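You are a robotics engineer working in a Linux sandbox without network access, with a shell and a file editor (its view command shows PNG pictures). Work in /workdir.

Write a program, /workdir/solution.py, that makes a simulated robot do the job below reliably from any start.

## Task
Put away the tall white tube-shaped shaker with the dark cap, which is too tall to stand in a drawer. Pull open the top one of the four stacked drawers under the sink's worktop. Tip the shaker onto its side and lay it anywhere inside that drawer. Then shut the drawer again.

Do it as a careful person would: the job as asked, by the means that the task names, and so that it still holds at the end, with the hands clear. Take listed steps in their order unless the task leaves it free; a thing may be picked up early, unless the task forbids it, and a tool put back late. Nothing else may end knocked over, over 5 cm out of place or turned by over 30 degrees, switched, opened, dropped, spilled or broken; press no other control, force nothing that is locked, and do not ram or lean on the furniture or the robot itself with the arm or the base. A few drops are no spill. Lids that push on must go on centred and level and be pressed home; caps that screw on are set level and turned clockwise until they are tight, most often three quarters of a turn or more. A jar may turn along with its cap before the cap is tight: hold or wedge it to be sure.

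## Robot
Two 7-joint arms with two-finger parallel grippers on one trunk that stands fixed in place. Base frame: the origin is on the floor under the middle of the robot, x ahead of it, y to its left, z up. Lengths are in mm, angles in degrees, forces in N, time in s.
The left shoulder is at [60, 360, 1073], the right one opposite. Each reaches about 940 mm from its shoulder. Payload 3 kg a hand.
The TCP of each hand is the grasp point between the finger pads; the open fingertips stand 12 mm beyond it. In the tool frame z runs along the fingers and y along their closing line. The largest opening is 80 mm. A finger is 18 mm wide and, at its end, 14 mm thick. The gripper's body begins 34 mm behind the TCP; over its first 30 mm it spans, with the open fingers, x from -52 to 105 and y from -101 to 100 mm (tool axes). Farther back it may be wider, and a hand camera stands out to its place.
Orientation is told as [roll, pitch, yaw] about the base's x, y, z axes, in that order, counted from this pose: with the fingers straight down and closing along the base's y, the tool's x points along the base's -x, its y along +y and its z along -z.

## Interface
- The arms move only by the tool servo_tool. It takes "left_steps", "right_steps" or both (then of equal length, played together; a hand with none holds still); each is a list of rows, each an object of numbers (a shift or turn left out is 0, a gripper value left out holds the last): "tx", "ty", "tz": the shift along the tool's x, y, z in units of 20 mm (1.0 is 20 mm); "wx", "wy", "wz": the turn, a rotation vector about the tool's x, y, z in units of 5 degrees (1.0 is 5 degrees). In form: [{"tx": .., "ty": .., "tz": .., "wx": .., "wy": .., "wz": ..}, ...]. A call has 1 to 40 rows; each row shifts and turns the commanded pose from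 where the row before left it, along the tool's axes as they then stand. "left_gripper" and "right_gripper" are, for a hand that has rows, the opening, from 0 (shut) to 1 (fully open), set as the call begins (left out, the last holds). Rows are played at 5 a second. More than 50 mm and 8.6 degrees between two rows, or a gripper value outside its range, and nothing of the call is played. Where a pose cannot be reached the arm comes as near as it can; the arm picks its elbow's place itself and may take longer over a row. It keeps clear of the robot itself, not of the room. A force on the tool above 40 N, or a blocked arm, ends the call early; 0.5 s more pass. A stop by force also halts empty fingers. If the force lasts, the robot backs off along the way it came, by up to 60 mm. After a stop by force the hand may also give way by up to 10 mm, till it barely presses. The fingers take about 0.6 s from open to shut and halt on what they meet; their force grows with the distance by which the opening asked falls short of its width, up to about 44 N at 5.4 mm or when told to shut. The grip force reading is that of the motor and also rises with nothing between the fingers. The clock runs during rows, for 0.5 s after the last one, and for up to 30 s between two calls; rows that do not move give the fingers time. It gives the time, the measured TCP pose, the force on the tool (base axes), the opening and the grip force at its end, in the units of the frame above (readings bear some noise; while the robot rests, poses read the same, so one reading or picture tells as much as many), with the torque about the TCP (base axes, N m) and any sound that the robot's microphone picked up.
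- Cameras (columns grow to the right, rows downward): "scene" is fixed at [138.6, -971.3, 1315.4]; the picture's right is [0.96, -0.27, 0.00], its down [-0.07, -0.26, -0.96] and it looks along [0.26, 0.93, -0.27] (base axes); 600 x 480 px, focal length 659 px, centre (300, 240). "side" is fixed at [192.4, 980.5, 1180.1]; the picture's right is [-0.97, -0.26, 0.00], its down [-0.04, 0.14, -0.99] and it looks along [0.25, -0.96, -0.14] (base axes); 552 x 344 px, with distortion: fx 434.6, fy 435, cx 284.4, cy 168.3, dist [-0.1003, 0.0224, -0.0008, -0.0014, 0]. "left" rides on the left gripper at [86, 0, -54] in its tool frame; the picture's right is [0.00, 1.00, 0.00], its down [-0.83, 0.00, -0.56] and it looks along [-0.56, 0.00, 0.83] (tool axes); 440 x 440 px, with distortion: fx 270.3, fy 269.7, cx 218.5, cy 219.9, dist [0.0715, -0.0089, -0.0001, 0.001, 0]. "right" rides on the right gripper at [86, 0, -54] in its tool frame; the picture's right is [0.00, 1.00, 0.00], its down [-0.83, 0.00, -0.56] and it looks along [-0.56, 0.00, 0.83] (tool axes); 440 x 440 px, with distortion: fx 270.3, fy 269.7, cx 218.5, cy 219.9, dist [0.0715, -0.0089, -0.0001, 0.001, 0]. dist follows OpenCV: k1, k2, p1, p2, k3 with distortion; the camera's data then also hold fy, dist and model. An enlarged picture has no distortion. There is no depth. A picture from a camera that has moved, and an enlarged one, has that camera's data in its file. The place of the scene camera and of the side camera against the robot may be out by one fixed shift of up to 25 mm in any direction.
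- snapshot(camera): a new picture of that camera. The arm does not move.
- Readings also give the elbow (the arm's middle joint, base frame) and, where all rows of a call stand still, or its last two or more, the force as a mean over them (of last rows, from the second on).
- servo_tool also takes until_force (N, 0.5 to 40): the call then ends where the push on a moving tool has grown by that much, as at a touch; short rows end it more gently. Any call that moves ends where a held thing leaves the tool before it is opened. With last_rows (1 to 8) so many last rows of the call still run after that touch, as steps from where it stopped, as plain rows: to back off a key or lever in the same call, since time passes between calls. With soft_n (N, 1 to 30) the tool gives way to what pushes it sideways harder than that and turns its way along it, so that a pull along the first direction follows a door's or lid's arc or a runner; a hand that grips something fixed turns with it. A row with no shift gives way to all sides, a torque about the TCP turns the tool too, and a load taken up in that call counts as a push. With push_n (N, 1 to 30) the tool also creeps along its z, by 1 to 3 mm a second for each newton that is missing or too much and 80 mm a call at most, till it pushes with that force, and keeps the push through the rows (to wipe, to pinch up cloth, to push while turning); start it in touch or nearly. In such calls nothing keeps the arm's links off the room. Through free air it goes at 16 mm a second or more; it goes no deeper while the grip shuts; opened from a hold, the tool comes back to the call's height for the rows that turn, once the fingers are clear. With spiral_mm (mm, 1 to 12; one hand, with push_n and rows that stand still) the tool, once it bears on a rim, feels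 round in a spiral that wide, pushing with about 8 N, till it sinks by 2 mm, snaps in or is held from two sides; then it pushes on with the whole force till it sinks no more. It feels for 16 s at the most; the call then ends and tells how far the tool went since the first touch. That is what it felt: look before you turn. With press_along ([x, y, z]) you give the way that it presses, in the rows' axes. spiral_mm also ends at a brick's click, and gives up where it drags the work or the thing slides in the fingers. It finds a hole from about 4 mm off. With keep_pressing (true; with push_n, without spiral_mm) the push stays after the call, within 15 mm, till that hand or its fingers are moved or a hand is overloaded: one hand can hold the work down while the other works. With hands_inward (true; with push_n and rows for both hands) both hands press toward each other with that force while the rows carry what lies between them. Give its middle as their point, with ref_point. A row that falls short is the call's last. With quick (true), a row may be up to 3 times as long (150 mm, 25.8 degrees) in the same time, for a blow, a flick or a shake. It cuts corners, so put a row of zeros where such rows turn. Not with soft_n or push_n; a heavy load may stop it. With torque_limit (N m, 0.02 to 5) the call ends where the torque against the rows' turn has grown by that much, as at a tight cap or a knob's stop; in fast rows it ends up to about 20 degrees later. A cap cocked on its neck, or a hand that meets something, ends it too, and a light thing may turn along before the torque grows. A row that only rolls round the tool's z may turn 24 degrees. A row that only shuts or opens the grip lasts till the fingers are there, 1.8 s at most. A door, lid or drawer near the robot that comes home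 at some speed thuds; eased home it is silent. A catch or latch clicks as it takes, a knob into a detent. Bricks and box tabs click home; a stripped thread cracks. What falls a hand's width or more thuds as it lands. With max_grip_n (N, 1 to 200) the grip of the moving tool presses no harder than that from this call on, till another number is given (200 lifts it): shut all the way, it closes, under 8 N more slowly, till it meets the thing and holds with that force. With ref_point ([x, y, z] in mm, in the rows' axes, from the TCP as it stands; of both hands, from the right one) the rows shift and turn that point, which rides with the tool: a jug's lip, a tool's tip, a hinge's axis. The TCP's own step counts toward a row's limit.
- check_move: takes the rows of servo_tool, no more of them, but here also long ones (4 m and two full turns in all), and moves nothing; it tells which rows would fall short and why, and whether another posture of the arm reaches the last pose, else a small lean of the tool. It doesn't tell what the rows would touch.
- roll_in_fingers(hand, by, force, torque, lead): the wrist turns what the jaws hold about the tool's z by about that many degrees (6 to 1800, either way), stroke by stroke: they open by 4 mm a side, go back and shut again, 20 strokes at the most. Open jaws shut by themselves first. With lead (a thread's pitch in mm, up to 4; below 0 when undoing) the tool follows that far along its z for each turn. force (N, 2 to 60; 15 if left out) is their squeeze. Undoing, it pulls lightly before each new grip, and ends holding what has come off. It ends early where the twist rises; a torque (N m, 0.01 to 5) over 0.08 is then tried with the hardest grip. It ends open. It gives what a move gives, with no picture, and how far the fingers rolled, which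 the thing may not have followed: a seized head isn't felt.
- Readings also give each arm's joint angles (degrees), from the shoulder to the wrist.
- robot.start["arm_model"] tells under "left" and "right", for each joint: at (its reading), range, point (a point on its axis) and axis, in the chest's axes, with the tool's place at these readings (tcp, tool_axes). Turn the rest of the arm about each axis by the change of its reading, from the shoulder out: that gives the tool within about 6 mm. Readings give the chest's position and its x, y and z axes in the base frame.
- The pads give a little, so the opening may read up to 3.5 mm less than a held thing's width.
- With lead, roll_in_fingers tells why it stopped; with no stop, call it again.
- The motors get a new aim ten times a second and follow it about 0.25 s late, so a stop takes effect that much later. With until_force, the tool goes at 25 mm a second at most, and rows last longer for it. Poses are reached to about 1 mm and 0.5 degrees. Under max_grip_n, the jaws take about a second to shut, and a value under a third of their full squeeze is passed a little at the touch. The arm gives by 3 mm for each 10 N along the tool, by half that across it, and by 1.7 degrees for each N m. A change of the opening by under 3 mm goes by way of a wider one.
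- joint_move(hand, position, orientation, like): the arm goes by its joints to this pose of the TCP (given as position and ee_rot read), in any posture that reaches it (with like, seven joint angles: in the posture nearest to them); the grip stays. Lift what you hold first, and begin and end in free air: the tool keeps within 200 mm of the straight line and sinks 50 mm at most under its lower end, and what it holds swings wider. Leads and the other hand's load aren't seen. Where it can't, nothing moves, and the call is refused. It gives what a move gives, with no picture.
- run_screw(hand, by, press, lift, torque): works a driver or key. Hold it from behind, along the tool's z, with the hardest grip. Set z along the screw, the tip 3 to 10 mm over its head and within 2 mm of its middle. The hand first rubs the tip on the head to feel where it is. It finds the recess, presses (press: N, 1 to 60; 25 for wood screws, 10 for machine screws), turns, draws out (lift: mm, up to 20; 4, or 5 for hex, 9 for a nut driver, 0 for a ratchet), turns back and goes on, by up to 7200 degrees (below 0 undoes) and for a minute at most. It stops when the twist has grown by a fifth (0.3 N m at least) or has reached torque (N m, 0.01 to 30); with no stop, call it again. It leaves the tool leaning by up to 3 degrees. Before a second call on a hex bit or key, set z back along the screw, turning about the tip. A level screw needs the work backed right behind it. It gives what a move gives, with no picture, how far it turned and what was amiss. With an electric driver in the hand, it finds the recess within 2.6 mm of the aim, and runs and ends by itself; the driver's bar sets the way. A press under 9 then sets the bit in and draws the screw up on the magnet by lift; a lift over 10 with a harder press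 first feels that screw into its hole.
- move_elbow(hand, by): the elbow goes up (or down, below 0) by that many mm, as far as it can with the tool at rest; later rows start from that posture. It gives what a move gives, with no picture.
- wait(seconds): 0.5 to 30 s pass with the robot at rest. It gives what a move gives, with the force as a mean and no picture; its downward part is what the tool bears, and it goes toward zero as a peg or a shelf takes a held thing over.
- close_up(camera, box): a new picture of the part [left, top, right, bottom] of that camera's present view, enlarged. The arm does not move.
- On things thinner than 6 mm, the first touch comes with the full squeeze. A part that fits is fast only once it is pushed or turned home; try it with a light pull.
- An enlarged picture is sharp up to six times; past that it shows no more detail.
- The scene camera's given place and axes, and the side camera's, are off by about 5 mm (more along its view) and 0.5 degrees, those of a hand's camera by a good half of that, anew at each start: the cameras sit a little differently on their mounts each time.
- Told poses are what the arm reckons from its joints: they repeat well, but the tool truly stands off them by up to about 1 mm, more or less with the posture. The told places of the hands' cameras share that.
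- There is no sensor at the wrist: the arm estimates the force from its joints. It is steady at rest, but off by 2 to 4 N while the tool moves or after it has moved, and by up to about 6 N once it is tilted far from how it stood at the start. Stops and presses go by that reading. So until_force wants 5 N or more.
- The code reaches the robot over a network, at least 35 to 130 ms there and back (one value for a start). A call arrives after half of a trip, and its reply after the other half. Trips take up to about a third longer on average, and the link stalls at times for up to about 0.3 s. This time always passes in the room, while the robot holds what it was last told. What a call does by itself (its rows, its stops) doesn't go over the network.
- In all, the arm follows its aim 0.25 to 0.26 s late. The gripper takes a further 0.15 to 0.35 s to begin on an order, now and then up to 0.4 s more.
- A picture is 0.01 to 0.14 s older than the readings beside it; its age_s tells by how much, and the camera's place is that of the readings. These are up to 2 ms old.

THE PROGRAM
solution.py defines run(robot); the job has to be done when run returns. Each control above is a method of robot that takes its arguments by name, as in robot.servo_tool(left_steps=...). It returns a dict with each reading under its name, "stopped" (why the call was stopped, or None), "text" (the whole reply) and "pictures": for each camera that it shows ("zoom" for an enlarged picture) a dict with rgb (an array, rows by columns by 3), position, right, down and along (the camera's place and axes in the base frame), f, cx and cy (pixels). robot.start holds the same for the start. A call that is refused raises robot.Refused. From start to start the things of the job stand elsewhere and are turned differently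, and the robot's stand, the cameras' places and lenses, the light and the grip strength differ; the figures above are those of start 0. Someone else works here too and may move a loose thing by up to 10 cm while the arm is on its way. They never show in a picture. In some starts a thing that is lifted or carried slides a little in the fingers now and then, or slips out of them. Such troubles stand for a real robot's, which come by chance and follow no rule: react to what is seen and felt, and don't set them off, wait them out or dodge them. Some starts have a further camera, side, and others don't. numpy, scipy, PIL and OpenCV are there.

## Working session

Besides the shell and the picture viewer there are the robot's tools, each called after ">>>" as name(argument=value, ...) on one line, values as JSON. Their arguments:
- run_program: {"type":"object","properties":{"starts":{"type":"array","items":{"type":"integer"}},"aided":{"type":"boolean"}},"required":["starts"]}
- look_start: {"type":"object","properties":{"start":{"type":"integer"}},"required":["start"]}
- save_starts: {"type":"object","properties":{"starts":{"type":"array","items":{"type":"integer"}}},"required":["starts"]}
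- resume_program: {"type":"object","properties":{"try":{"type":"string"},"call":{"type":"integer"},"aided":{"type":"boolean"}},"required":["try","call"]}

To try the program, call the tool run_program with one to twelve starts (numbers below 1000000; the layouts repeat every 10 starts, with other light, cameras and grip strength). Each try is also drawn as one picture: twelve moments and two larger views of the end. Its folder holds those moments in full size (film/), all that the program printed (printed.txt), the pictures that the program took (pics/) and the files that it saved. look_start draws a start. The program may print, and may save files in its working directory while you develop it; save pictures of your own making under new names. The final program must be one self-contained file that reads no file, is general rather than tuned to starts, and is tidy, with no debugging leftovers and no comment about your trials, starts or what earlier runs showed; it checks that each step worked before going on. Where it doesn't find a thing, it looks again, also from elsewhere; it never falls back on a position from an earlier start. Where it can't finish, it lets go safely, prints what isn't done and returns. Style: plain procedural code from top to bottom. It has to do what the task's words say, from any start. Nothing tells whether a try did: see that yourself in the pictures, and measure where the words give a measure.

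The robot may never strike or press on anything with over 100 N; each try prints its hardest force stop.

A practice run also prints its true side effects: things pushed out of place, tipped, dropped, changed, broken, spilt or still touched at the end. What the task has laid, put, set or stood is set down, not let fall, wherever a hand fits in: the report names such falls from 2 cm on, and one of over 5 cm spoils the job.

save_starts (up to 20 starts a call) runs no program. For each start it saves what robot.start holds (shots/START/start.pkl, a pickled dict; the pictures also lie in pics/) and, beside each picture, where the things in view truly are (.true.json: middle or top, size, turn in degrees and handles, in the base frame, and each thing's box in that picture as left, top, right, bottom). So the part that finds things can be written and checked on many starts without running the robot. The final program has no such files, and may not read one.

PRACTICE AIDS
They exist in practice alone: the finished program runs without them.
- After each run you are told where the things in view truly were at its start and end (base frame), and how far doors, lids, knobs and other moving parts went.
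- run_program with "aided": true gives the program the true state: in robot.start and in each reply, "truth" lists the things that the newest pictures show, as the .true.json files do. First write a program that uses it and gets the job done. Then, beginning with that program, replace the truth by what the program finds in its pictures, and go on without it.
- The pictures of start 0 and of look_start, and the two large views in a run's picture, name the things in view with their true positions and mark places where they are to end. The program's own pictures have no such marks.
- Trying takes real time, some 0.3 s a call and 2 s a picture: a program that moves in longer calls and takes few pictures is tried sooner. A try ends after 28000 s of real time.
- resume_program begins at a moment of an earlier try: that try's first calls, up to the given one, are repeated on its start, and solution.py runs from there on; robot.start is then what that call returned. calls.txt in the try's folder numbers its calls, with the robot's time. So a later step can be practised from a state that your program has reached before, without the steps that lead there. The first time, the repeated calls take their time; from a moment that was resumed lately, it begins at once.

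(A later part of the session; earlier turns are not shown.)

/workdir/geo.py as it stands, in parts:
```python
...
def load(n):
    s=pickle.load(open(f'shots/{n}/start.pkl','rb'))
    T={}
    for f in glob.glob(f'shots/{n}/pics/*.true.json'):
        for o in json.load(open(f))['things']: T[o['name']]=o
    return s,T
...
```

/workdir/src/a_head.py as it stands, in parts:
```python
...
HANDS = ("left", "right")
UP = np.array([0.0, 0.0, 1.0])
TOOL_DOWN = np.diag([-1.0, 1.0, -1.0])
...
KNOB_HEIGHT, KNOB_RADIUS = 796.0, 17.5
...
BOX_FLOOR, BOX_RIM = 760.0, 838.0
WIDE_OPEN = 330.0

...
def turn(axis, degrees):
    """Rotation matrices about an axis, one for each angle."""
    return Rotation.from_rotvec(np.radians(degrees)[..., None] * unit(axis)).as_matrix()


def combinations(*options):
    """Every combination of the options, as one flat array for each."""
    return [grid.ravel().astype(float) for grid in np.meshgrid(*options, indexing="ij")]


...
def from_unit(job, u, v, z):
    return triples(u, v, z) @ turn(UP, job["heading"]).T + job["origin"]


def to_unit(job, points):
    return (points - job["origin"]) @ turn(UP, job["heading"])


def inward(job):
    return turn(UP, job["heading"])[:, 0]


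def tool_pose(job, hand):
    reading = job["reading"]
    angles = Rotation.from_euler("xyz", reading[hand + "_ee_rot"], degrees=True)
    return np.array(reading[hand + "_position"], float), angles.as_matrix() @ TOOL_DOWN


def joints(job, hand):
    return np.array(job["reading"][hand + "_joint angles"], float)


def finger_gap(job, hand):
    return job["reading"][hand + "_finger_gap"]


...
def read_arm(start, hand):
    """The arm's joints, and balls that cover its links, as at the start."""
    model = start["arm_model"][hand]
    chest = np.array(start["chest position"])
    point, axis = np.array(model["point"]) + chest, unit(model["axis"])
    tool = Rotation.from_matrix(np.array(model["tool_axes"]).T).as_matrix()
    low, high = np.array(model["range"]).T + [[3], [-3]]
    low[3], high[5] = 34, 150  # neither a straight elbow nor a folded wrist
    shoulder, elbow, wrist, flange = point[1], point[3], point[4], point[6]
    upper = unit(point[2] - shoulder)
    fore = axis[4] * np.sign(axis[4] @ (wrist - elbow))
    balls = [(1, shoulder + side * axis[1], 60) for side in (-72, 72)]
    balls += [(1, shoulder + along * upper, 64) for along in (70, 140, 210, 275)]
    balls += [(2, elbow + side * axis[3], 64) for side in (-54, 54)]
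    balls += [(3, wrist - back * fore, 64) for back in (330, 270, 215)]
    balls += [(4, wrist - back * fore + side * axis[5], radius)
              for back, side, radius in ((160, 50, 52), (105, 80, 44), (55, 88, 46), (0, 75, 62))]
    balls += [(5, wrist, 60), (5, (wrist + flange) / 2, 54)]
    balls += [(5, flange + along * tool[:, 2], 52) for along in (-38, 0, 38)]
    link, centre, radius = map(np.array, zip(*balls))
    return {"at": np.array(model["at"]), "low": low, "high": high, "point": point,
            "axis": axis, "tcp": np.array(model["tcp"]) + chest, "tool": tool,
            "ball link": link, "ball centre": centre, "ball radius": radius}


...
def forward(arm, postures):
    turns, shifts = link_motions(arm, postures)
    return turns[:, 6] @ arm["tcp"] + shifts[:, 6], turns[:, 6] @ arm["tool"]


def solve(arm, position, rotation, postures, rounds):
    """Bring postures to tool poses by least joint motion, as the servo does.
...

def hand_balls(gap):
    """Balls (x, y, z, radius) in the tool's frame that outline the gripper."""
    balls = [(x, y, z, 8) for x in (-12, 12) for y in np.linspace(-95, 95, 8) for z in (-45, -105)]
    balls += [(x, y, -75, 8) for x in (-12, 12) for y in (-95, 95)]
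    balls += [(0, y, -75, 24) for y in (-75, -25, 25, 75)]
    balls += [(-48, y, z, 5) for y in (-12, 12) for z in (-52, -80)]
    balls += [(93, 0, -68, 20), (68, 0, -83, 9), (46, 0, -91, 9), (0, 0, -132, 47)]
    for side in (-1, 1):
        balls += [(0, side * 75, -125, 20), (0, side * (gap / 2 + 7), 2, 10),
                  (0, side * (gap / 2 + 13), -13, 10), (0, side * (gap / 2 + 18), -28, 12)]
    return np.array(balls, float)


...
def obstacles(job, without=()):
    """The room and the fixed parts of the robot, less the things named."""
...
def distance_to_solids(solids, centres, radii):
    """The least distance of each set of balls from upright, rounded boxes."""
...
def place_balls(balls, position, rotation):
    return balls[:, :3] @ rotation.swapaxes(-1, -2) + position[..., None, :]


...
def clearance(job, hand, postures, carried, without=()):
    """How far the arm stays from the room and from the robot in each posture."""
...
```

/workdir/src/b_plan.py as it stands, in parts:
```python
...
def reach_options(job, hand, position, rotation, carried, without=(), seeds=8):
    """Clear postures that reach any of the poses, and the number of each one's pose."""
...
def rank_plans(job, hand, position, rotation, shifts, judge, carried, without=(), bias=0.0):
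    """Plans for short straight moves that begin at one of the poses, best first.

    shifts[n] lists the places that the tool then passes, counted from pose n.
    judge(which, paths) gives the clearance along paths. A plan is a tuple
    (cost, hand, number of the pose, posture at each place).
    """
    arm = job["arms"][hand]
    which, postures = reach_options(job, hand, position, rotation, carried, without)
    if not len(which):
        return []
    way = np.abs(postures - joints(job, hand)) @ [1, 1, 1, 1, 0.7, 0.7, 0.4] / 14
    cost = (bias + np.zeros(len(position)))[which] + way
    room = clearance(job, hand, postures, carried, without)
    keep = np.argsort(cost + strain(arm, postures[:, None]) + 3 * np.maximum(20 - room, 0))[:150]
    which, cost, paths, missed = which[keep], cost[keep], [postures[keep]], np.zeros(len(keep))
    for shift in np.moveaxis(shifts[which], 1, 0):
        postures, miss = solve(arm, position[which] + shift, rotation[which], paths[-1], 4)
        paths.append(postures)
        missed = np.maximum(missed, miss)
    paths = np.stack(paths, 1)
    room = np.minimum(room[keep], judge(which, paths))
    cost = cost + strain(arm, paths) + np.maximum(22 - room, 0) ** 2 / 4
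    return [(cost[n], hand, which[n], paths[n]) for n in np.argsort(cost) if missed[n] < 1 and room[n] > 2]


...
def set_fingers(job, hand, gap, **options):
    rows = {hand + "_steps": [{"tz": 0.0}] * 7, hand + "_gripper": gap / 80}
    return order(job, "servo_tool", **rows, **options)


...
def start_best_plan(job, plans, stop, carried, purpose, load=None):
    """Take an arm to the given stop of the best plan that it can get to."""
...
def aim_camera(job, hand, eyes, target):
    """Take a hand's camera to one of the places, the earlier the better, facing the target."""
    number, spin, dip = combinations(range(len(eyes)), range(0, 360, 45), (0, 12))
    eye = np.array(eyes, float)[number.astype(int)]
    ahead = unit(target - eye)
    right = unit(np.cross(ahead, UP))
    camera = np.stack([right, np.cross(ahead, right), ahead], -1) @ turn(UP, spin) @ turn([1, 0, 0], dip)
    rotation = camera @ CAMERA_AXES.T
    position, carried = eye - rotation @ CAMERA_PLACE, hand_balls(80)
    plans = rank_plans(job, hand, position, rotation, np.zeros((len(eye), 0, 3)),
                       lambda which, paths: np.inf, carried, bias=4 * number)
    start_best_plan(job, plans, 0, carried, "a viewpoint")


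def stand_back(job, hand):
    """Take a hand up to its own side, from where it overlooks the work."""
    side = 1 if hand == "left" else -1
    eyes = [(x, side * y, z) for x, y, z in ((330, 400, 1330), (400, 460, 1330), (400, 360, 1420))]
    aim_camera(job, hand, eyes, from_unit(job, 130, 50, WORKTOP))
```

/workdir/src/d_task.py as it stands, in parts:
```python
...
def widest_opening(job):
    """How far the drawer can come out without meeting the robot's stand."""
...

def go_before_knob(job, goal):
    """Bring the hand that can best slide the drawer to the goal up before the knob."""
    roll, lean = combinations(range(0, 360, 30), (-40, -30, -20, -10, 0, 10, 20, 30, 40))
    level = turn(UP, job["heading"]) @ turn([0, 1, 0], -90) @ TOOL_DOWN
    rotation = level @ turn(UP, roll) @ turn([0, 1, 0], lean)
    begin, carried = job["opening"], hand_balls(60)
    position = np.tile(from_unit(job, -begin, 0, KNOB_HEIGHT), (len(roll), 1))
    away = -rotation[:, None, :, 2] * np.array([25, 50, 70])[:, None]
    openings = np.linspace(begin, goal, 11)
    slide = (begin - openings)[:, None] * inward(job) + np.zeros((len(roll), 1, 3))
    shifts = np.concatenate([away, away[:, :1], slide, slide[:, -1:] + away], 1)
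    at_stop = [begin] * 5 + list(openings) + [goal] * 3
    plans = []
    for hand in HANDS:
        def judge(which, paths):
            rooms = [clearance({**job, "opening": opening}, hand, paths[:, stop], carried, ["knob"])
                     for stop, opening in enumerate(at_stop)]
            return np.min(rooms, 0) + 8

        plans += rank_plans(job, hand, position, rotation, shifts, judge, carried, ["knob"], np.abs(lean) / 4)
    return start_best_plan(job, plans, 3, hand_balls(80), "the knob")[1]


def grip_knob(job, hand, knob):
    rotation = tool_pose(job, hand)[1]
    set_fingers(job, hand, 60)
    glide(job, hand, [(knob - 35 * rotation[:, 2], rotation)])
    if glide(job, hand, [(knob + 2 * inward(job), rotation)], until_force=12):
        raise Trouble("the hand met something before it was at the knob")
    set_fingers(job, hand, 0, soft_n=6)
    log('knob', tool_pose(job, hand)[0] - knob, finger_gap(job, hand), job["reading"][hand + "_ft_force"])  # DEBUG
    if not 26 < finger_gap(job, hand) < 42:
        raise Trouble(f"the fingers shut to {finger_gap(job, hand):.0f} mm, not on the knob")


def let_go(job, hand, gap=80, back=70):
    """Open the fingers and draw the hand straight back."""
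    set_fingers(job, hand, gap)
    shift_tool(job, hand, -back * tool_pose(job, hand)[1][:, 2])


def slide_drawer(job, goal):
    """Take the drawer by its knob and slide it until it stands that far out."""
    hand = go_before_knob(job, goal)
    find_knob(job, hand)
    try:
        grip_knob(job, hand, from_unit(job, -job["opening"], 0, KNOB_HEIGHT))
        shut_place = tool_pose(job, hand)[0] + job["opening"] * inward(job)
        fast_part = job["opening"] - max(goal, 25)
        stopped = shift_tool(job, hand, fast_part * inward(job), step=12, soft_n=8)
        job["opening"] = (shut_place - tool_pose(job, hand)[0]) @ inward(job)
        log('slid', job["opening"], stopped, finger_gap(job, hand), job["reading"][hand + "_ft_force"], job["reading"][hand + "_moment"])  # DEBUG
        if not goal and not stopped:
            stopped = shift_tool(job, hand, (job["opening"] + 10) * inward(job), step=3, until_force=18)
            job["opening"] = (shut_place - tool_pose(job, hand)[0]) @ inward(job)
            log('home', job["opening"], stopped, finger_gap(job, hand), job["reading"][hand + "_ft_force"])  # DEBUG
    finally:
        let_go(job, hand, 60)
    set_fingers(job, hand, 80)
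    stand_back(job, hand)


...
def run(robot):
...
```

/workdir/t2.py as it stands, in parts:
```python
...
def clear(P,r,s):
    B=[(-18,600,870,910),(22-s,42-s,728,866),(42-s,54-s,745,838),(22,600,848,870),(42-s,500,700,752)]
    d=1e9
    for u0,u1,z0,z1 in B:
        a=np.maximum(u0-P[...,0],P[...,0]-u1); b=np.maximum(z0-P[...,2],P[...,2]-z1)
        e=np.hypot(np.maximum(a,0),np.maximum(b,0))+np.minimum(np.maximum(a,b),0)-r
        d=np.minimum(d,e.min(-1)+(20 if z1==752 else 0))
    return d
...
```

>>> run_program(starts=[0], aided=true)

```text
start 0: the program ran to its end; ended at 120 s after 75 calls; force stops 0; side effects: none; picture: runs/005_start0/film.png
truly, at the start (base frame, mm): top sink unit drawer middle [825.0, -29.0, 778.0], slid to 0.0 (shut 0.0, open 475.0); garlic powder shaker middle [731.0, 117.0, 994.0], turned 116.0 degrees; garlic shaker flip lid middle [732.0, 118.0, 1084.0], turned to -0.0 degrees (shut 0.0, open 135.0); garlic shaker cap middle [731.0, 117.0, 1071.0], turned 116.0 degrees; lid middle [800.0, -43.0, 993.0], turned 90.0 degrees; mustard jar middle [800.0, -43.0, 953.0], turned 90.0 degrees
truly, at the end (base frame, mm): top sink unit drawer middle [825.0, -29.0, 778.0], slid to 0.0 (shut 0.0, open 475.0); garlic powder shaker middle [788.0, -36.0, 786.0], turned -101.0 degrees
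truly, parts that move: top sink unit drawer slides from 0 (shut) to 475 (open) mm: 0 at the start, 0 to 329.6 on the way, 0 at the end; garlic shaker flip lid turns from 0 (shut) to 135 (open) degrees: -0 at the start, -0 to -0 on the way, -0 at the end; second sink unit drawer slides from 0 (shut) to 475 (open) mm: 0 at the start, 0 to 0 on the way, 0 at the end; third sink unit drawer slides from 0 (shut) to 475 (open) mm: 0 at the start, 0 to 0 on the way, 0 at the end
commanded pose now lies on the row's line, as far along as the tool got [-0.9  0.9 -0. ] 51.0 [-0.9, -0.9, 1.1] [0.13, 0.1, 0.32]
3.6 [{'name': 'garlic powder shaker', 'centre': [460.0, -29.0, 786.0], 'size': [54.0, 54.0, 168.0], 'yaw': 80.0, 'tilt': 90, 'foot_top_z': [759.0, 814.0]}, {'name': 'garlic shaker cap', 'centre': [384.0, -15.0, 786.0], 'size': [52.0, 52.0, 22.0], 'yaw': 80.0, 'tilt': 90, 'foot_top_z': [760.0, 813.0]}]
3.6 [{'name': 'garlic powder shaker', 'centre': [458.0, -36.0, 786.0], 'size': [54.0, 54.0, 168.0], 'yaw': -101.0, 'tilt': 90, 'foot_top_z': [752.0, 819.0]}, {'name': 'garlic shaker cap', 'centre': [383.0, -22.0, 785.0], 'size': [52.0, 52.0, 22.0], 'yaw': -101.0, 'tilt': 90, 'foot_top_z': [754.0, 817.0]}]
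3.7 plan a viewpoint 150 (np.float64(10.484888645021133), 'left', np.int64(9)) [ 35.9 -44.9 -20.5 124.9 -11.8  92.1 -24.6] True
3.7 leg left [ 37.9 -18.1  -7.8 124.7  -6.3  69.5   5.3] [ 0.6 -0.  -0.4  0.  -0.4 -0.1  0.4] 80.1 None
3.7 leg left [ 35.9 -44.9 -20.5 124.9 -11.8  92.1 -24.6] [-0.9  0.1  0.5  0.3  0.5 -0.4 -0.3] 81.6 None
4.5 plan the knob 32 (np.float64(106.59757500269835), 'right', np.int64(57)) [ 89.1  29.4   9.3 147.5 -82.5  84.9  -2.8] True
4.5 leg right [ 60.7 -41.2  -3.5 141.  -59.3  83.  -25.8] [-2.9  0.2  2.   0.2  1.  -1.4 -0.7] 84.2 None
4.5 leg right [ 77.1 -17.4   1.8 138.9 -74.   88.2  -8.2] [-3.2  0.2  2.9 -0.2  0.5 -0.6 -0.1] 85.6 None
4.5 leg right [ 83.1   6.    5.5 143.2 -78.3  86.6  -5.5] [-6.6  0.3  6.9 -0.  -0.5  0.8  0.2] 87.0 None
4.5 leg right [ 89.1  29.4   9.3 147.5 -82.5  84.9  -2.8] [-2.6  0.6  2.4 -0.2 -0.7  1.5  0.2] 88.5 None
4.5 knob [2.2 0.3 0. ] 34.2 [-2.4, -1.1, -0.9]
4.5 slid 26.3 None 34.2 [-4.4, -4.8, -2.6] [-0.44, -0.18, -0.29]
4.5 home 0.1 stopped in row 13 (right hand): the force on the tool changed by as much as was asked; the commanded pose now lies on the row's line, as far along as the tool got 34.2 [-4.9, -6.6, -0.6]
4.8 plan a viewpoint 150 (np.float64(14.88798969120199), 'right', np.int64(8)) [ 60.4 -60.9 -31.  127.2 -24.1  88.3 -11.4] True
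4.8 leg right [  71.    17.   -15.6  129.9 -105.    66.3  -10.7] [-2.4 -0.2  2.5 -0.1 -0.   0.4 -0.4] 114.1 None
4.8 leg right [ 80.   -2.2 -18.4 129.5 -84.7  67.2 -14.1] [-10.2   0.1  10.    0.1   0.2  -0.5  -0.3] 115.4 None
4.8 leg right [ 65.4 -34.7 -20.5 127.2 -52.7  73.1 -18.3] [-4.8  1.2  3.1  0.1  2.2 -1.9 -1.4] 117.9 None
4.8 leg right [ 60.4 -60.9 -31.  127.2 -24.1  88.3 -11.4] [-3.3  1.5  1.1  0.5  2.1 -1.5 -2.2] 119.3 None
```

```bash
cd /workdir; grep -v ' leg ' runs/005_start0/printed.txt | cut -c1-330
```

```text
0.2 plan a viewpoint 150 (np.float64(4.7974962828053975), 'left', np.int64(8)) [  3.9 -44.7  -3.9 127.9   9.7  83.3 -43.1] True
0.3 plan a viewpoint 150 (np.float64(5.9132672940546955), 'right', np.int64(9)) [ 10.  -41.7  -5.3 125.8   1.6  90.  -41. ] True
1.1 plan the knob 9 (np.float64(55.70380074959686), 'right', np.int64(57)) [  31.6   36.3   16.1  132.5 -133.3   78.2  -15.6] True
1.2 knob [1.7 0.1 0.3] 34.2 [-0.7, -2.1, -1.3]
1.2 slid 329.3 None 34.2 [1.9, 3.5, -3.2] [0.13, -0.22, 0.27]
1.8 plan a viewpoint 150 (np.float64(16.132605281679467), 'right', np.int64(7)) [ 52.5 -65.7 -17.4 143.2 -45.5  81.9 -35.6] True
2.5 plan the shaker 300 (np.float64(17.109144816960626), 'left', np.int64(493)) [ -1.1  23.1  -2.2 120.3 107.7  78.3  34.9] True
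solution.py:610: UserWarning: Gimbal lock detected. Setting third angle to zero since it is not possible to uniquely determine all angles.
  _, hand, which, _ = start_best_plan(job, plans, 3, carried, "the shaker")
2.5 grasp left 200.0 1.0 0.0 90.0 [ 0.4 -0.9  0. ]
2.5 gripped 51.0 [-2.0, 0.3, 1.7] [0.27, 0.24, 0.29]
2.5 lifted None 51.0 [-1.0, 0.4, -1.1] [0.06, 0.09, 0.21]
2.7 lay room 31.9 329.3
3.5 plan the drawer 150 (np.float64(11.771489502710681), 'left', np.int64(248)) [ 40.7   8.5   4.1 124.6  -0.8  47.   35.3] True
3.5 lay [[-141.3    0.   963.9]
 [-141.3    0.   938.9]
 [-141.3    0.   918.9]
 [-141.3    0.   903.9]
 [-141.3    0.   888.9]
 [-141.3    0.   878.9]
 [-141.3    0.   868.9]
 [-141.3    0.   858.9]
 [-141.3    0.   848.9]
 [-141.3    0.   838.9]
 [-141.3    0.   828.9]
 [-141.3    0.   808.9]
 [-139.3    0.   788.9]] [-1.   0.2  0. ]
3.5 [{'name': 'garlic powder shaker', 'centre': [459.0, -30.0, 962.0], 'size': [54.0, 54.0, 168.0], 'yaw': 91.0, 'tilt': 90, 'foot_top_z': [934.0, 989.0]}, {'name': 'garlic shaker cap', 'centre': [383.0, -17.0, 961.0], 'size': [52.0, 52.0, 22.0], 'yaw': 91.0, 'tilt': 90, 'foot_top_z': [935.0, 988.0]}]
3.5 in hand [-90.2   0.2   0.7] [100.    0.    1.3] planned [-90.5   0.6   1.8] [100.    0.1   0.2]
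3.5 laid stopped in row 18 (left hand): the force on the tool changed by as much as was asked; the commanded pose now lies on the row's line, as far along as the tool got [-0.9  0.9 -0. ] 51.0 [-0.9, -0.9, 1.1] [0.13, 0.1, 0.32]
3.6 [{'name': 'garlic powder shaker', 'centre': [460.0, -29.0, 786.0], 'size': [54.0, 54.0, 168.0], 'yaw': 80.0, 'tilt': 90, 'foot_top_z': [759.0, 814.0]}, {'name': 'garlic shaker cap', 'centre': [384.0, -15.0, 786.0], 'size': [52.0, 52.0, 22.0], 'yaw': 80.0, 'tilt': 90, 'foot_top_z': [760.0, 813.0]}]
3.6 [{'name': 'garlic powder shaker', 'centre': [458.0, -36.0, 786.0], 'size': [54.0, 54.0, 168.0], 'yaw': -101.0, 'tilt': 90, 'foot_top_z': [752.0, 819.0]}, {'name': 'garlic shaker cap', 'centre': [383.0, -22.0, 785.0], 'size': [52.0, 52.0, 22.0], 'yaw': -101.0, 'tilt': 90, 'foot_top_z': [754.0, 817.0]}]
3.7 plan a viewpoint 150 (np.float64(10.484888645021133), 'left', np.int64(9)) [ 35.9 -44.9 -20.5 124.9 -11.8  92.1 -24.6] True
4.5 plan the knob 32 (np.float64(106.59757500269835), 'right', np.int64(57)) [ 89.1  29.4   9.3 147.5 -82.5  84.9  -2.8] True
4.5 knob [2.2 0.3 0. ] 34.2 [-2.4, -1.1, -0.9]
4.5 slid 26.3 None 34.2 [-4.4, -4.8, -2.6] [-0.44, -0.18, -0.29]
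4.5 home 0.1 stopped in row 13 (right hand): the force on the tool changed by as much as was asked; the commanded pose now lies on the row's line, as far along as the tool got 34.2 [-4.9, -6.6, -0.6]
4.8 plan a viewpoint 150 (np.float64(14.88798969120199), 'right', np.int64(8)) [ 60.4 -60.9 -31.  127.2 -24.1  88.3 -11.4] True
```

View /workdir/runs/005_start0/film.png

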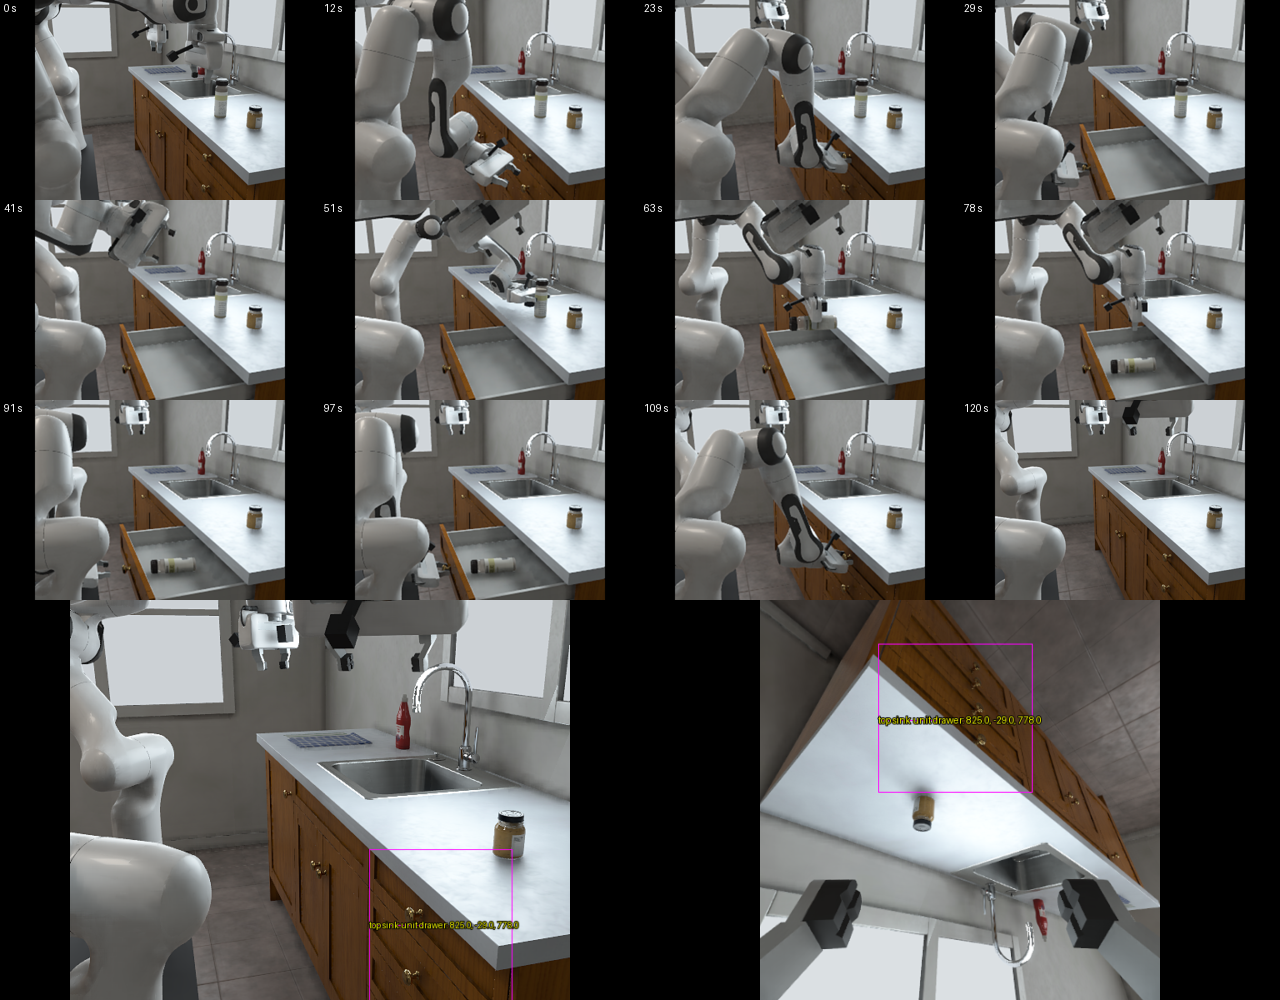

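```bash
cd /workdir; sed -i 's/^WIDE_OPEN = 330.0/WIDE_OPEN = 300.0/' src/a_head.py
cat > fake.py <<'E'
"""Kinematic stand-in: tests the planning with perfect perception."""
import sys,pickle,numpy as np,types,warnings,time
warnings.simplefilter('ignore')
from scipy.spatial.transform import Rotation
src=''.join(open('src/'+f).read() for f in ('a_head.py','b_plan.py','c_fake.py','d_task.py'))
S=types.ModuleType('S'); exec(compile(src,'S','exec'),S.__dict__)
class Fake:
    class Refused(Exception): pass
    def __init__(s,n,world):
        s.start=pickle.load(open(f'shots/{n}/start.pkl','rb')); s.w=world
        s.arms={h:S.read_arm(s.start,h) for h in S.HANDS}
        s.real={h:{**a,'low':np.array(s.start['arm_model'][h]['range'])[:,0]*1.,'high':np.array(s.start['arm_model'][h]['range'])[:,1]*1.} for h,a in s.arms.items()}
        s.q={h:np.array(s.start[h+'_joint angles']) for h in S.HANDS}; s.gap={h:80. for h in S.HANDS}; s.t=0; s.miss=0; s.travel=0
    def pose(s,h):
        p,R=S.forward(s.arms[h],s.q[h][None]); return p[0],R[0]
    def read(s,stopped=None):
        r={'stopped':stopped,'time':s.t,'text':''}
        for h in S.HANDS:
            p,R=s.pose(h); r[h+'_position']=p.tolist(); r[h+'_ee_rot']=Rotation.from_matrix(R@S.TOOL_DOWN).as_euler('xyz',degrees=True).tolist()
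            r[h+'_joint angles']=s.q[h].tolist(); r[h+'_finger_gap']=s.gap[h]; r[h+'_ft_force']=[0,0,0]; r[h+'_moment']=[0,0,0]
        return r
    def joint_move(s,hand,position,orientation,like):
        s.t+=1.4; s.travel+=np.abs(s.q[hand]-like).max(); s.q[hand]=np.array(like); return s.read()
    def wait(s,seconds): return s.read()
    def check_move(s,**k): return {'text':'all rows can be reached','stopped':None}
    def servo_tool(s,**k):
        h='left' if 'left_steps' in k else 'right'; p,R=s.pose(h)
        if h+'_gripper' in k:
            g=80*k[h+'_gripper']; s.gap[h]=g if g>0 else (34.2 if abs(p[2]-796)<5 else 51.)
        for row in k[h+'_steps']:
            pn=p+R@[20*row.get(a,0) for a in('tx','ty','tz')]; R=R@Rotation.from_rotvec([5*row.get(a,0) for a in('wx','wy','wz')],degrees=True).as_matrix()
            stop=False
            if 'until_force' in k:
                u=S.to_unit(s.w,pn)[0]
                if s.gap[h]==34.2 and u>2: pn=pn-(u-2)*S.inward(s.w); stop=True
                if s.gap[h]==51 and pn[2]<787.5: pn[2]=787.5; stop=True
            p=pn; q,m=S.solve(s.real[h],p,R,s.q[h][None],6); s.q[h]=q[0]; s.miss=max(s.miss,m[0]); s.t+=.2
            if stop: return s.read('the force on the tool changed by as much as was asked')
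        return s.read()
def world(knob,yaw,sh,jar):
    w={'origin':np.array([*knob,0.]),'heading':float(yaw)}
    w['shaker']=(S.from_unit(w,*sh,910),S.UP); w['jar']=None if jar is None else S.from_unit(w,*jar,910); return w
L=[((594,-29),0,(137,146),(206,-14)),((644,-178),0,(262,205),(306,-100)),((688,506),45,(54,-58),(190,-200)),((494,-129),0,(362,342),(394,-101)),((544,-179),0,(345,249),(365,-101)),
((688,506),45,(260,148),(200,-150)),((844,-129),0,(54,153),(250,-100)),((544,-178),0,(211,325),(206,92)),((541,-87),-45,(244,170),(206,40)),((694,-128),0,(204,301),(206,-65))]
def rnd(seed):
    r=np.random.default_rng(seed)
    while True:
        yaw=r.choice([0,0,0,45,-45,20,-20]); u=r.choice(np.arange(444,900,50)); v=r.choice(np.arange(-329,400,50))
        knob=S.turn(S.UP,float(yaw))[:2,:2]@[u,-v]
        sh=(r.uniform(50,400),r.uniform(-150,380)); jar=(r.uniform(150,420),r.uniform(-220,200))
        w=world(knob,yaw,sh,jar)
        d=lambda p:min(np.hypot(p[0]-60,p[1]-y) for y in(360,-360))
        corners=S.to_unit(w,np.array([[160,490,0],[160,-490,0.]]))
        if d(w['shaker'][0])<912 and d(knob)<830 and np.hypot(*np.subtract(sh,jar))>120 and S.widest_opening(w)>=250 and all((c[0]<-60 or c[1]<-380) for c in corners): return (tuple(knob.round()),yaw,tuple(np.round(sh)),tuple(np.round(jar)))
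if __name__=='__main__':
    verbose='-v' in sys.argv
    for n in [int(a) for a in sys.argv[1:] if a!='-v']:
        spec=L[n] if n<10 else rnd(n); f=Fake(n%20,world(*spec)); S.LOG.clear(); S.WORLD.update(f.w); S.WORLD['laid']=None; t=time.time(); err=''
        S.print=lambda *a:S.LOG.append(('PRINT',)+a)
        try: S.run(f)
        except S.Trouble as e: err='TROUBLE '+str(e)
        print(n,np.hstack(spec).astype(int),'cpu %.0f t %.0f miss %.1f'%(time.time()-t,f.t,f.miss),[(l[1].split()[-1],l[2],l[3][1][0],round(float(l[3][0])))+(() if l[5] else ('noroute',)) for l in S.LOG if l[0]=='plan' and 'view' not in l[1]],[l[1:] for l in S.LOG if l[0]=='PRINT'],err)
        if verbose:
            for l in S.LOG:
                if l[0]!='leg': print('    ',*l)
E
cat > src/c_fake.py <<'E'

np.set_printoptions(precision=1, suppress=True, linewidth=200)
LOG=[]; WORLD={}
def log(*a): LOG.append(a)
def truth_log(job): pass
def find_unit(job):
    job.update({k:WORLD[k] for k in ('origin','heading','shaker','jar')})
def survey(job): pass
def find_knob(job,hand): pass
def find_shaker_near(job,hand): pass
def find_in_hand(job,hand): pass
E
export OMP_NUM_THREADS=1; python3 fake.py 0 1 2 3 4 > /tmp/a & python3 fake.py 5 6 7 8 9 > /tmp/b; wait; cat /tmp/a /tmp/b
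```

```text
0 [594 -29   0 137 146 206 -14] cpu 5 t 84 miss 0.0 [('knob', 19, 'r', 56), ('shaker', 300, 'l', 17), ('drawer', 150, 'l', 14), ('knob', 52, 'r', 54)] [] 
1 [ 644 -178    0  262  205  306 -100] cpu 5 t 87 miss 0.0 [('knob', 8, 'l', 64), ('shaker', 296, 'l', 43), ('drawer', 150, 'l', 14), ('knob', 18, 'l', 61)] [] 
2 [ 688  506   45   54  -58  190 -200] cpu 4 t 80 miss 0.0 [('knob', 144, 'l', 50), ('shaker', 143, 'l', 15), ('drawer', 150, 'l', 13), ('knob', 128, 'l', 51)] [] 
3 [ 494 -129    0  362  342  394 -101] cpu 4 t 90 miss 0.0 [('knob', 6, 'l', 88), ('shaker', 150, 'l', 20), ('drawer', 150, 'l', 14), ('knob', 5, 'l', 121)] [] 
4 [ 544 -179    0  345  249  365 -101] cpu 1 t 7 miss 0.0 [] [] TROUBLE no clear way was found to the knob
5 [ 688  506   45  260  148  200 -150] cpu 4 t 83 miss 0.0 [('knob', 144, 'l', 51), ('shaker', 150, 'l', 21), ('drawer', 150, 'l', 15), ('knob', 115, 'l', 52)] [] 
6 [ 844 -129    0   54  153  250 -100] cpu 4 t 86 miss 0.0 [('knob', 127, 'r', 61), ('shaker', 300, 'l', 38), ('drawer', 134, 'l', 10), ('knob', 126, 'r', 51)] [] 
7 [ 544 -178    0  211  325  206   92] cpu 1 t 6 miss 0.0 [] [] TROUBLE no clear way was found to the knob
8 [541 -87 -45 244 170 206  40] cpu 5 t 86 miss 0.0 [('knob', 38, 'r', 59), ('shaker', 266, 'r', 32), ('drawer', 137, 'r', 155), ('knob', 62, 'l', 59)] [] 
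9 [ 694 -128    0  204  301  206  -65] cpu 5 t 86 miss 0.0 [('knob', 60, 'r', 56), ('shaker', 150, 'l', 21), ('drawer', 150, 'l', 10), ('knob', 81, 'r', 52)] [] 
```

```bash
cd /workdir; python3 - <<'E'
import re
s=open('src/d_task.py').read()
a=s.index('def go_before_knob'); b=s.index('def grip_knob')
s=s[:a]+'''def plan_slide(job, goal):
    """Plans to take the knob and slide the drawer until it stands that far out."""
    roll, lean = combinations(range(0, 360, 30), range(-50, 41, 10))
    level = turn(UP, job["heading"]) @ turn([0, 1, 0], -90) @ TOOL_DOWN
    rotation = level @ turn(UP, roll) @ turn([0, 1, 0], lean)
    begin, body = job["opening"], hand_balls()
    position = np.tile(from_unit(job, -begin, 0, KNOB_HEIGHT), (len(roll), 1))
    away = -rotation[:, None, :, 2] * np.array([KNOB_STANDOFF / 2, KNOB_STANDOFF])[:, None]
    openings = np.linspace(begin, goal, 11)
    slide = (begin - openings)[:, None] * inward(job) + np.zeros((len(roll), 1, 3))
    shifts = np.concatenate([away, away[:, :1], slide, slide[:, -1:] + away], 1)
    plans = []
    for hand in HANDS:
        def judge(paths):
            return np.min([clearance({**job, "opening": opening}, hand, paths[:, stop], body)
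                           for stop, opening in enumerate([begin] * 4 + [*openings, goal, goal])], 0)

        plans += rank_plans(job, hand, position, rotation, shifts, judge, body, bias=np.abs(lean) / 6)
    return plans


'''+s[b:]
a=s.index('def slide_drawer'); b=s.index('    find_knob(job, hand)')
s=s[:a]+'''def slide_drawer(job, goal):
    while abs(job["opening"] - goal) > 5:
        hand = slide_stage(job, goal)
    set_fingers(job, hand, 80)
    stand_back(job, hand)


def slide_stage(job, goal):
    """Take the drawer by its knob and slide it until it stands that far out."""
    plans = plan_slide(job, goal)
    if abs(goal - job["opening"]) > 170 and min([plan[0] for plan in plans], default=99) > 45:
        goal = (goal + job["opening"]) / 2
        plans = plan_slide(job, goal)
    for hand in HANDS:
        if plans and hand != min(plans, key=lambda plan: plan[0])[1] and tool_pose(job, hand)[0][2] < 1000:
            stand_back(job, hand)
            plans = plan_slide(job, goal)
    hand = start_best_plan(job, plans, 2, hand_balls(80), "the knob")[1]
'''+s[b:]
s=s.replace('''        let_go(job, hand, 60)
    set_fingers(job, hand, 80)
    stand_back(job, hand)
''','''        let_go(job, hand, 60, KNOB_STANDOFF)
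    return hand
''').replace('def judge(which, paths)','def judge(paths)')
open('src/d_task.py','w').write(s)
s=open('src/b_plan.py').read()
s=s.replace('judge(which, paths)','judge(paths)').replace('lambda which, paths','lambda paths')
open('src/b_plan.py','w').write(s)
s=open('src/a_head.py').read()
s=s.replace('def hand_balls(gap):','def hand_balls(gap=None):').replace('''that outline the gripper."""''','''that outline the gripper.

    Without a gap, the fingers are left out.
    """''').replace('''    for side in (-1, 1):
        balls += [(0, side * 75, -125, 20), (0, side * (gap / 2 + 7), 2, 10),
                  (0, side * (gap / 2 + 13), -13, 10), (0, side * (gap / 2 + 18), -28, 12)]
''','''    balls += [(0, y, -125, 20) for y in (-75, 75)]
    if gap is not None:
        balls += [(0, side * (gap / 2 + y), z, radius) for side in (-1, 1)
                  for y, z, radius in ((7, 2, 10), (13, -13, 10), (18, -28, 12))]
''').replace('WIDE_OPEN = 300.0','WIDE_OPEN, KNOB_STANDOFF = 300.0, 55.0')
open('src/a_head.py','w').write(s)
E
export OMP_NUM_THREADS=1; python3 fake.py 0 1 2 3 4 $(seq 10 24) > /tmp/a & python3 fake.py 5 6 7 8 9 $(seq 25 39) > /tmp/b; wait; cat /tmp/a /tmp/b | tr -d "'" | sort -n
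```

```text
0 [594 -29   0 137 146 206 -14] cpu 1 t 6 miss 0.0 [] [] TROUBLE no clear way was found to the knob
1 [ 644 -178    0  262  205  306 -100] cpu 1 t 6 miss 0.0 [] [] TROUBLE no clear way was found to the knob
2 [ 688  506   45   54  -58  190 -200] cpu 1 t 6 miss 0.0 [] [] TROUBLE no clear way was found to the knob
3 [ 494 -129    0  362  342  394 -101] cpu 1 t 6 miss 0.0 [] [] TROUBLE no clear way was found to the knob
4 [ 544 -179    0  345  249  365 -101] cpu 1 t 7 miss 0.0 [] [] TROUBLE no clear way was found to the knob
5 [ 688  506   45  260  148  200 -150] cpu 1 t 6 miss 0.0 [] [] TROUBLE no clear way was found to the knob
6 [ 844 -129    0   54  153  250 -100] cpu 1 t 6 miss 0.0 [] [] TROUBLE no clear way was found to the knob
7 [ 544 -178    0  211  325  206   92] cpu 1 t 6 miss 0.0 [] [] TROUBLE no clear way was found to the knob
8 [541 -87 -45 244 170 206  40] cpu 1 t 6 miss 0.0 [] [] TROUBLE no clear way was found to the knob
9 [ 694 -128    0  204  301  206  -65] cpu 1 t 6 miss 0.0 [] [] TROUBLE no clear way was found to the knob
10 [ 594 -221    0  314  288  402 -159] cpu 1 t 6 miss 0.0 [] [] TROUBLE no clear way was found to the knob
11 [ 494 -221    0  261 -135  190  170] cpu 1 t 7 miss 0.0 [] [] TROUBLE no clear way was found to the knob
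12 [506 476  45 140  71 272 -23] cpu 1 t 7 miss 0.0 [] [] TROUBLE no clear way was found to the knob
13 [ 741  141   20   51  333  416 -100] cpu 1 t 4 miss 0.0 [] [] TROUBLE no clear way was found to the knob
14 [ 530  157  -20  308   61  287 -124] cpu 1 t 6 miss 0.0 [] [] TROUBLE no clear way was found to the knob
15 [ 641 -415  -20  171 -126  304 -159] cpu 1 t 4 miss 0.0 [] [] TROUBLE no clear way was found to the knob
16 [ 682  299   45   83   34  318 -211] cpu 1 t 4 miss 0.0 [] [] TROUBLE no clear way was found to the knob
17 [ 794 -121    0   52  -55  195  -26] cpu 1 t 6 miss 0.0 [] [] TROUBLE no clear way was found to the knob
18 [ 619  -35  -20  148 -106  412   17] cpu 1 t 6 miss 0.0 [] [] TROUBLE no clear way was found to the knob
19 [ 541  653   45  276  138  180 -150] cpu 1 t 4 miss 0.0 [] [] TROUBLE no clear way was found to the knob
20 [ 572  -18  -20   93  127  260 -190] cpu 1 t 6 miss 0.0 [] [] TROUBLE no clear way was found to the knob
21 [ 706  235   20  123  303  339 -127] cpu 1 t 6 miss 0.0 [] [] TROUBLE no clear way was found to the knob
22 [600  89  20  81 196 274 195] cpu 1 t 4 miss 0.0 [] [] TROUBLE no clear way was found to the knob
23 [744  29   0  95 -90 326 138] cpu 2 t 6 miss 0.0 [] [] TROUBLE no clear way was found to the knob
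24 [ 694 -321    0   80  244  371   79] cpu 1 t 4 miss 0.0 [] [] TROUBLE no clear way was found to the knob
25 [ 544 -371    0  325  -86  211  102] cpu 1 t 6 miss 0.0 [] [] TROUBLE no clear way was found to the knob
26 [ 581 -287  -20   74  228  370   10] cpu 1 t 6 miss 0.0 [] [] TROUBLE no clear way was found to the knob
27 [744 179   0  92  22 401 112] cpu 1 t 6 miss 0.0 [] [] TROUBLE no clear way was found to the knob
28 [ 723 -470  -45  318 -133  164  -82] cpu 1 t 4 miss 0.0 [] [] TROUBLE no clear way was found to the knob
29 [578 294  20 316 365 314  38] cpu 1 t 4 miss 0.0 [] [] TROUBLE no clear way was found to the knob
30 [ 544 -221    0   82  164  361  144] cpu 1 t 6 miss 0.0 [] [] TROUBLE no clear way was found to the knob
31 [ 647  617   45  285  100  333 -203] cpu 1 t 6 miss 0.0 [] [] TROUBLE no clear way was found to the knob
32 [ 299 -824  -45  285  290  274  -87] cpu 1 t 4 miss 0.0 [] [] TROUBLE no clear way was found to the knob
33 [ 694  329    0  234   79  258 -190] cpu 1 t 4 miss 0.0 [] [] TROUBLE no clear way was found to the knob
34 [444 279   0 135 195 281 111] cpu 1 t 6 miss 0.0 [] [] TROUBLE no clear way was found to the knob
35 [794 179   0  77 221 189  96] cpu 1 t 6 miss 0.0 [] [] TROUBLE no clear way was found to the knob
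36 [544  29   0 119 -65 215  18] cpu 1 t 6 miss 0.0 [] [] TROUBLE no clear way was found to the knob
37 [ 794 -121    0   74  222  236  -31] cpu 1 t 6 miss 0.0 [] [] TROUBLE no clear way was found to the knob
38 [ 644  129    0  302  186  402 -203] cpu 1 t 6 miss 0.0 [] [] TROUBLE no clear way was found to the knob
39 [713 -69 -20  98  12 306 112] cpu 1 t 6 miss 0.0 [] [] TROUBLE no clear way was found to the knob
```

```bash
cd /workdir; sed -n '/^def plan_slide/,/^def grasp_pose/p' src/d_task.py | head -90; sed -n '/^def hand_balls/,/^def across/p' src/a_head.py; python3 fake.py -v 0
```

```text
def plan_slide(job, goal):
    """Plans to take the knob and slide the drawer until it stands that far out."""
    roll, lean = combinations(range(0, 360, 30), range(-50, 41, 10))
    level = turn(UP, job["heading"]) @ turn([0, 1, 0], -90) @ TOOL_DOWN
    rotation = level @ turn(UP, roll) @ turn([0, 1, 0], lean)
    begin, body = job["opening"], hand_balls()
    position = np.tile(from_unit(job, -begin, 0, KNOB_HEIGHT), (len(roll), 1))
    away = -rotation[:, None, :, 2] * np.array([KNOB_STANDOFF / 2, KNOB_STANDOFF])[:, None]
    openings = np.linspace(begin, goal, 11)
    slide = (begin - openings)[:, None] * inward(job) + np.zeros((len(roll), 1, 3))
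    shifts = np.concatenate([away, away[:, :1], slide, slide[:, -1:] + away], 1)
    plans = []
    for hand in HANDS:
        def judge(paths):
            return np.min([clearance({**job, "opening": opening}, hand, paths[:, stop], body)
                           for stop, opening in enumerate([begin] * 4 + [*openings, goal, goal])], 0)

        plans += rank_plans(job, hand, position, rotation, shifts, judge, body, bias=np.abs(lean) / 6)
    return plans


def grip_knob(job, hand, knob):
    rotation = tool_pose(job, hand)[1]
    set_fingers(job, hand, 60)
    glide(job, hand, [(knob - 35 * rotation[:, 2], rotation)])
    if glide(job, hand, [(knob + 2 * inward(job), rotation)], until_force=12):
        raise Trouble("the hand met something before it was at the knob")
    set_fingers(job, hand, 0, soft_n=6)
    log('knob', tool_pose(job, hand)[0] - knob, finger_gap(job, hand), job["reading"][hand + "_ft_force"])  # DEBUG
    if not 26 < finger_gap(job, hand) < 42:
        raise Trouble(f"the fingers shut to {finger_gap(job, hand):.0f} mm, not on the knob")


def let_go(job, hand, gap=80, back=70):
    """Open the fingers and draw the hand straight back."""
    set_fingers(job, hand, gap)
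    shift_tool(job, hand, -back * tool_pose(job, hand)[1][:, 2])


def slide_drawer(job, goal):
    while abs(job["opening"] - goal) > 5:
        hand = slide_stage(job, goal)
    set_fingers(job, hand, 80)
    stand_back(job, hand)


def slide_stage(job, goal):
    """Take the drawer by its knob and slide it until it stands that far out."""
    plans = plan_slide(job, goal)
    if abs(goal - job["opening"]) > 170 and min([plan[0] for plan in plans], default=99) > 45:
        goal = (goal + job["opening"]) / 2
        plans = plan_slide(job, goal)
    for hand in HANDS:
        if plans and hand != min(plans, key=lambda plan: plan[0])[1] and tool_pose(job, hand)[0][2] < 1000:
            stand_back(job, hand)
            plans = plan_slide(job, goal)
    hand = start_best_plan(job, plans, 2, hand_balls(80), "the knob")[1]
    find_knob(job, hand)
    try:
        grip_knob(job, hand, from_unit(job, -job["opening"], 0, KNOB_HEIGHT))
        shut_place = tool_pose(job, hand)[0] + job["opening"] * inward(job)
        fast_part = job["opening"] - max(goal, 25)
        stopped = shift_tool(job, hand, fast_part * inward(job), step=12, soft_n=8)
        job["opening"] = (shut_place - tool_pose(job, hand)[0]) @ inward(job)
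        log('slid', job["opening"], stopped, finger_gap(job, hand), job["reading"][hand + "_ft_force"], job["reading"][hand + "_moment"])  # DEBUG
        if not goal and not stopped:
            stopped = shift_tool(job, hand, (job["opening"] + 10) * inward(job), step=3, until_force=18)
            job["opening"] = (shut_place - tool_pose(job, hand)[0]) @ inward(job)
            log('home', job["opening"], stopped, finger_gap(job, hand), job["reading"][hand + "_ft_force"])  # DEBUG
    finally:
        let_go(job, hand, 60, KNOB_STANDOFF)
    return hand


# -------------------------------------------------------------- the shaker

def grasp_pose(shaker, around, side, lean, height):
def hand_balls(gap=None):
    """Balls (x, y, z, radius) in the tool's frame that outline the gripper.

    Without a gap, the fingers are left out.
    """
    balls = [(x, y, z, 8) for x in (-12, 12) for y in np.linspace(-95, 95, 8) for z in (-45, -105)]
    balls += [(x, y, -75, 8) for x in (-12, 12) for y in (-95, 95)]
    balls += [(0, y, -75, 24) for y in (-75, -25, 25, 75)]
    balls += [(-48, y, z, 5) for y in (-12, 12) for z in (-52, -80)]
    balls += [(93, 0, -68, 20), (68, 0, -83, 9), (46, 0, -91, 9), (0, 0, -132, 47)]
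    balls += [(0, y, -125, 20) for y in (-75, 75)]
    if gap is not None:
        balls += [(0, side * (gap / 2 + y), z, radius) for side in (-1, 1)
                  for y, z, radius in ((7, 2, 10), (13, -13, 10), (18, -28, 12))]
    return np.array(balls, float)


def across(axis):
0 [594 -29   0 137 146 206 -14] cpu 1 t 6 miss 0.0 [] [] TROUBLE no clear way was found to the knob
     plan a viewpoint 150 (np.float64(4.7974962828053975), 'left', np.int64(8)) [  3.9 -44.7  -3.9 127.9   9.7  83.3 -43.1] True
     plan a viewpoint 150 (np.float64(5.9132672940546955), 'right', np.int64(9)) [ 10.  -41.7  -5.3 125.8   1.6  90.  -41. ] True
```

```bash
cd /workdir; cat > t3.py <<'E'
from fake import *
f=Fake(0,world(*L[0]))
job={"robot":f,"reading":f.start,"random":np.random.default_rng(0),"arms":f.arms,"opening":0.,**f.w}
R=S.turn([0,1,0],-90)@S.TOOL_DOWN; p=S.from_unit(job,0,0,796); b=S.hand_balls()
for s in S.obstacles(job): print(s[0],s[1],S.distance_to_solids([s],S.place_balls(b,p,R),b[:,3]))
w,q=S.reach_options(job,'right',p[None],R[None],b,seeds=20); print(q, S.clearance(job,'right',q,b))
print(len(S.plan_slide(job,150.)))
E
python3 t3.py; sed -n '/^def rank_plans/,/^def drop_h/p' src/b_plan.py | grep -n judge
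```

```text
[885. 701. 890.] [ 309. 1050.   20.] 37.8018684387207
[1329.  471. 1250.] [ 165. 2000. 1250.] 607.0
[1039. 1181. 1105.] [155. 570. 195.] 639.8070678710938
[905. 701. 859.] [ 289. 1050.   11.] 69.1080322265625
[889.  701.  337.5] [ 305.  1050.   337.5] 44.40496826171875
[ 905.  1010.5  435. ] [289.  740.5 435. ] 206.7207489013672
[626. -29. 796.] [ 10. 299.  70.] 59.0
[642. -29. 789.] [  6. 256.  49.] 79.0
[616. 234. 789.] [ 0.  7. 49.] 166.38462829589844
[ 616. -292.  789.] [ 0.  7. 49.] 166.38462829589844
[905. -29. 743.] [289. 256.  17.] 63.16881561279297
[600. -29. 796.] [16. 18. 18.] 27.0
[-20.   0. 720.] [195. 505.  35.] 242.91378784179688
[  0.   0. 370.] [  0.   0. 370.] 310.32470703125
[-170.    0. 1240.] [  0.   0. 500.] 515.6649780273438
[800. -43. 956.] [ 0.  0. 46.] 228.52830505371094
[731. 117. 998.] [ 0.  0. 88.] 180.91363525390625
[] []
0
1:def rank_plans(job, hand, position, rotation, shifts, judge, carried, without=(), bias=0.0):
5:    judge(paths) gives the clearance along paths. A plan is a tuple
22:    room = np.minimum(room[keep], judge(paths))
```

```bash
cd /workdir; cat >> t3.py <<'E'
orig=S.rank_plans
def rp(job,hand,position,rotation,shifts,judge,carried,without=(),bias=0.):
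    w,q=S.reach_options(job,hand,position,rotation,carried); print(hand,len(w))
    def j(paths):
        r=judge(paths); print(np.sort(r)[-5:]); k=r.argmax(); print(paths[k][::4],S.forward(job['arms'][hand],paths[k])[0][::4]); return r
    return orig(job,hand,position,rotation,shifts,j,carried,without,bias)
S.rank_plans=rp; S.plan_slide(job,150.)
E
python3 t3.py | tail -n +20
```

```text
left 247
[0. 0. 0. 0. 0.]
[[  36.7   49.4   11.6  113.7 -136.    83.5   11.5]
 [  36.7   49.4   11.7  113.7 -136.    83.5   11.5]
 [  39.4   46.8   14.3  121.2 -131.8   89.3   13.5]
 [  42.2   45.3   17.7  127.2 -126.7   94.9   15.5]
 [  46.7   44.8   23.3  133.  -118.2  102.3   18.5]] [[594. -29. 796.]
 [594. -29. 796.]
 [534. -29. 796.]
 [474. -29. 796.]
 [389. -29. 796.]]
right 230
[0. 0. 0. 0. 0.]
[[  34.5   45.8    9.   121.5 -139.3   84.2   16.6]
 [  34.5   45.8    9.   121.5 -139.3   84.2   16.6]
 [  37.1   43.3   11.8  129.2 -134.8   90.1   18.6]
 [  40.    42.    15.5  135.4 -129.2   95.7   20.7]
 [  44.5   41.9   21.9  141.4 -119.4  103.1   24. ]] [[594. -29. 796.]
 [594. -29. 796.]
 [534. -29. 796.]
 [474. -29. 796.]
 [389. -29. 796.]]
```

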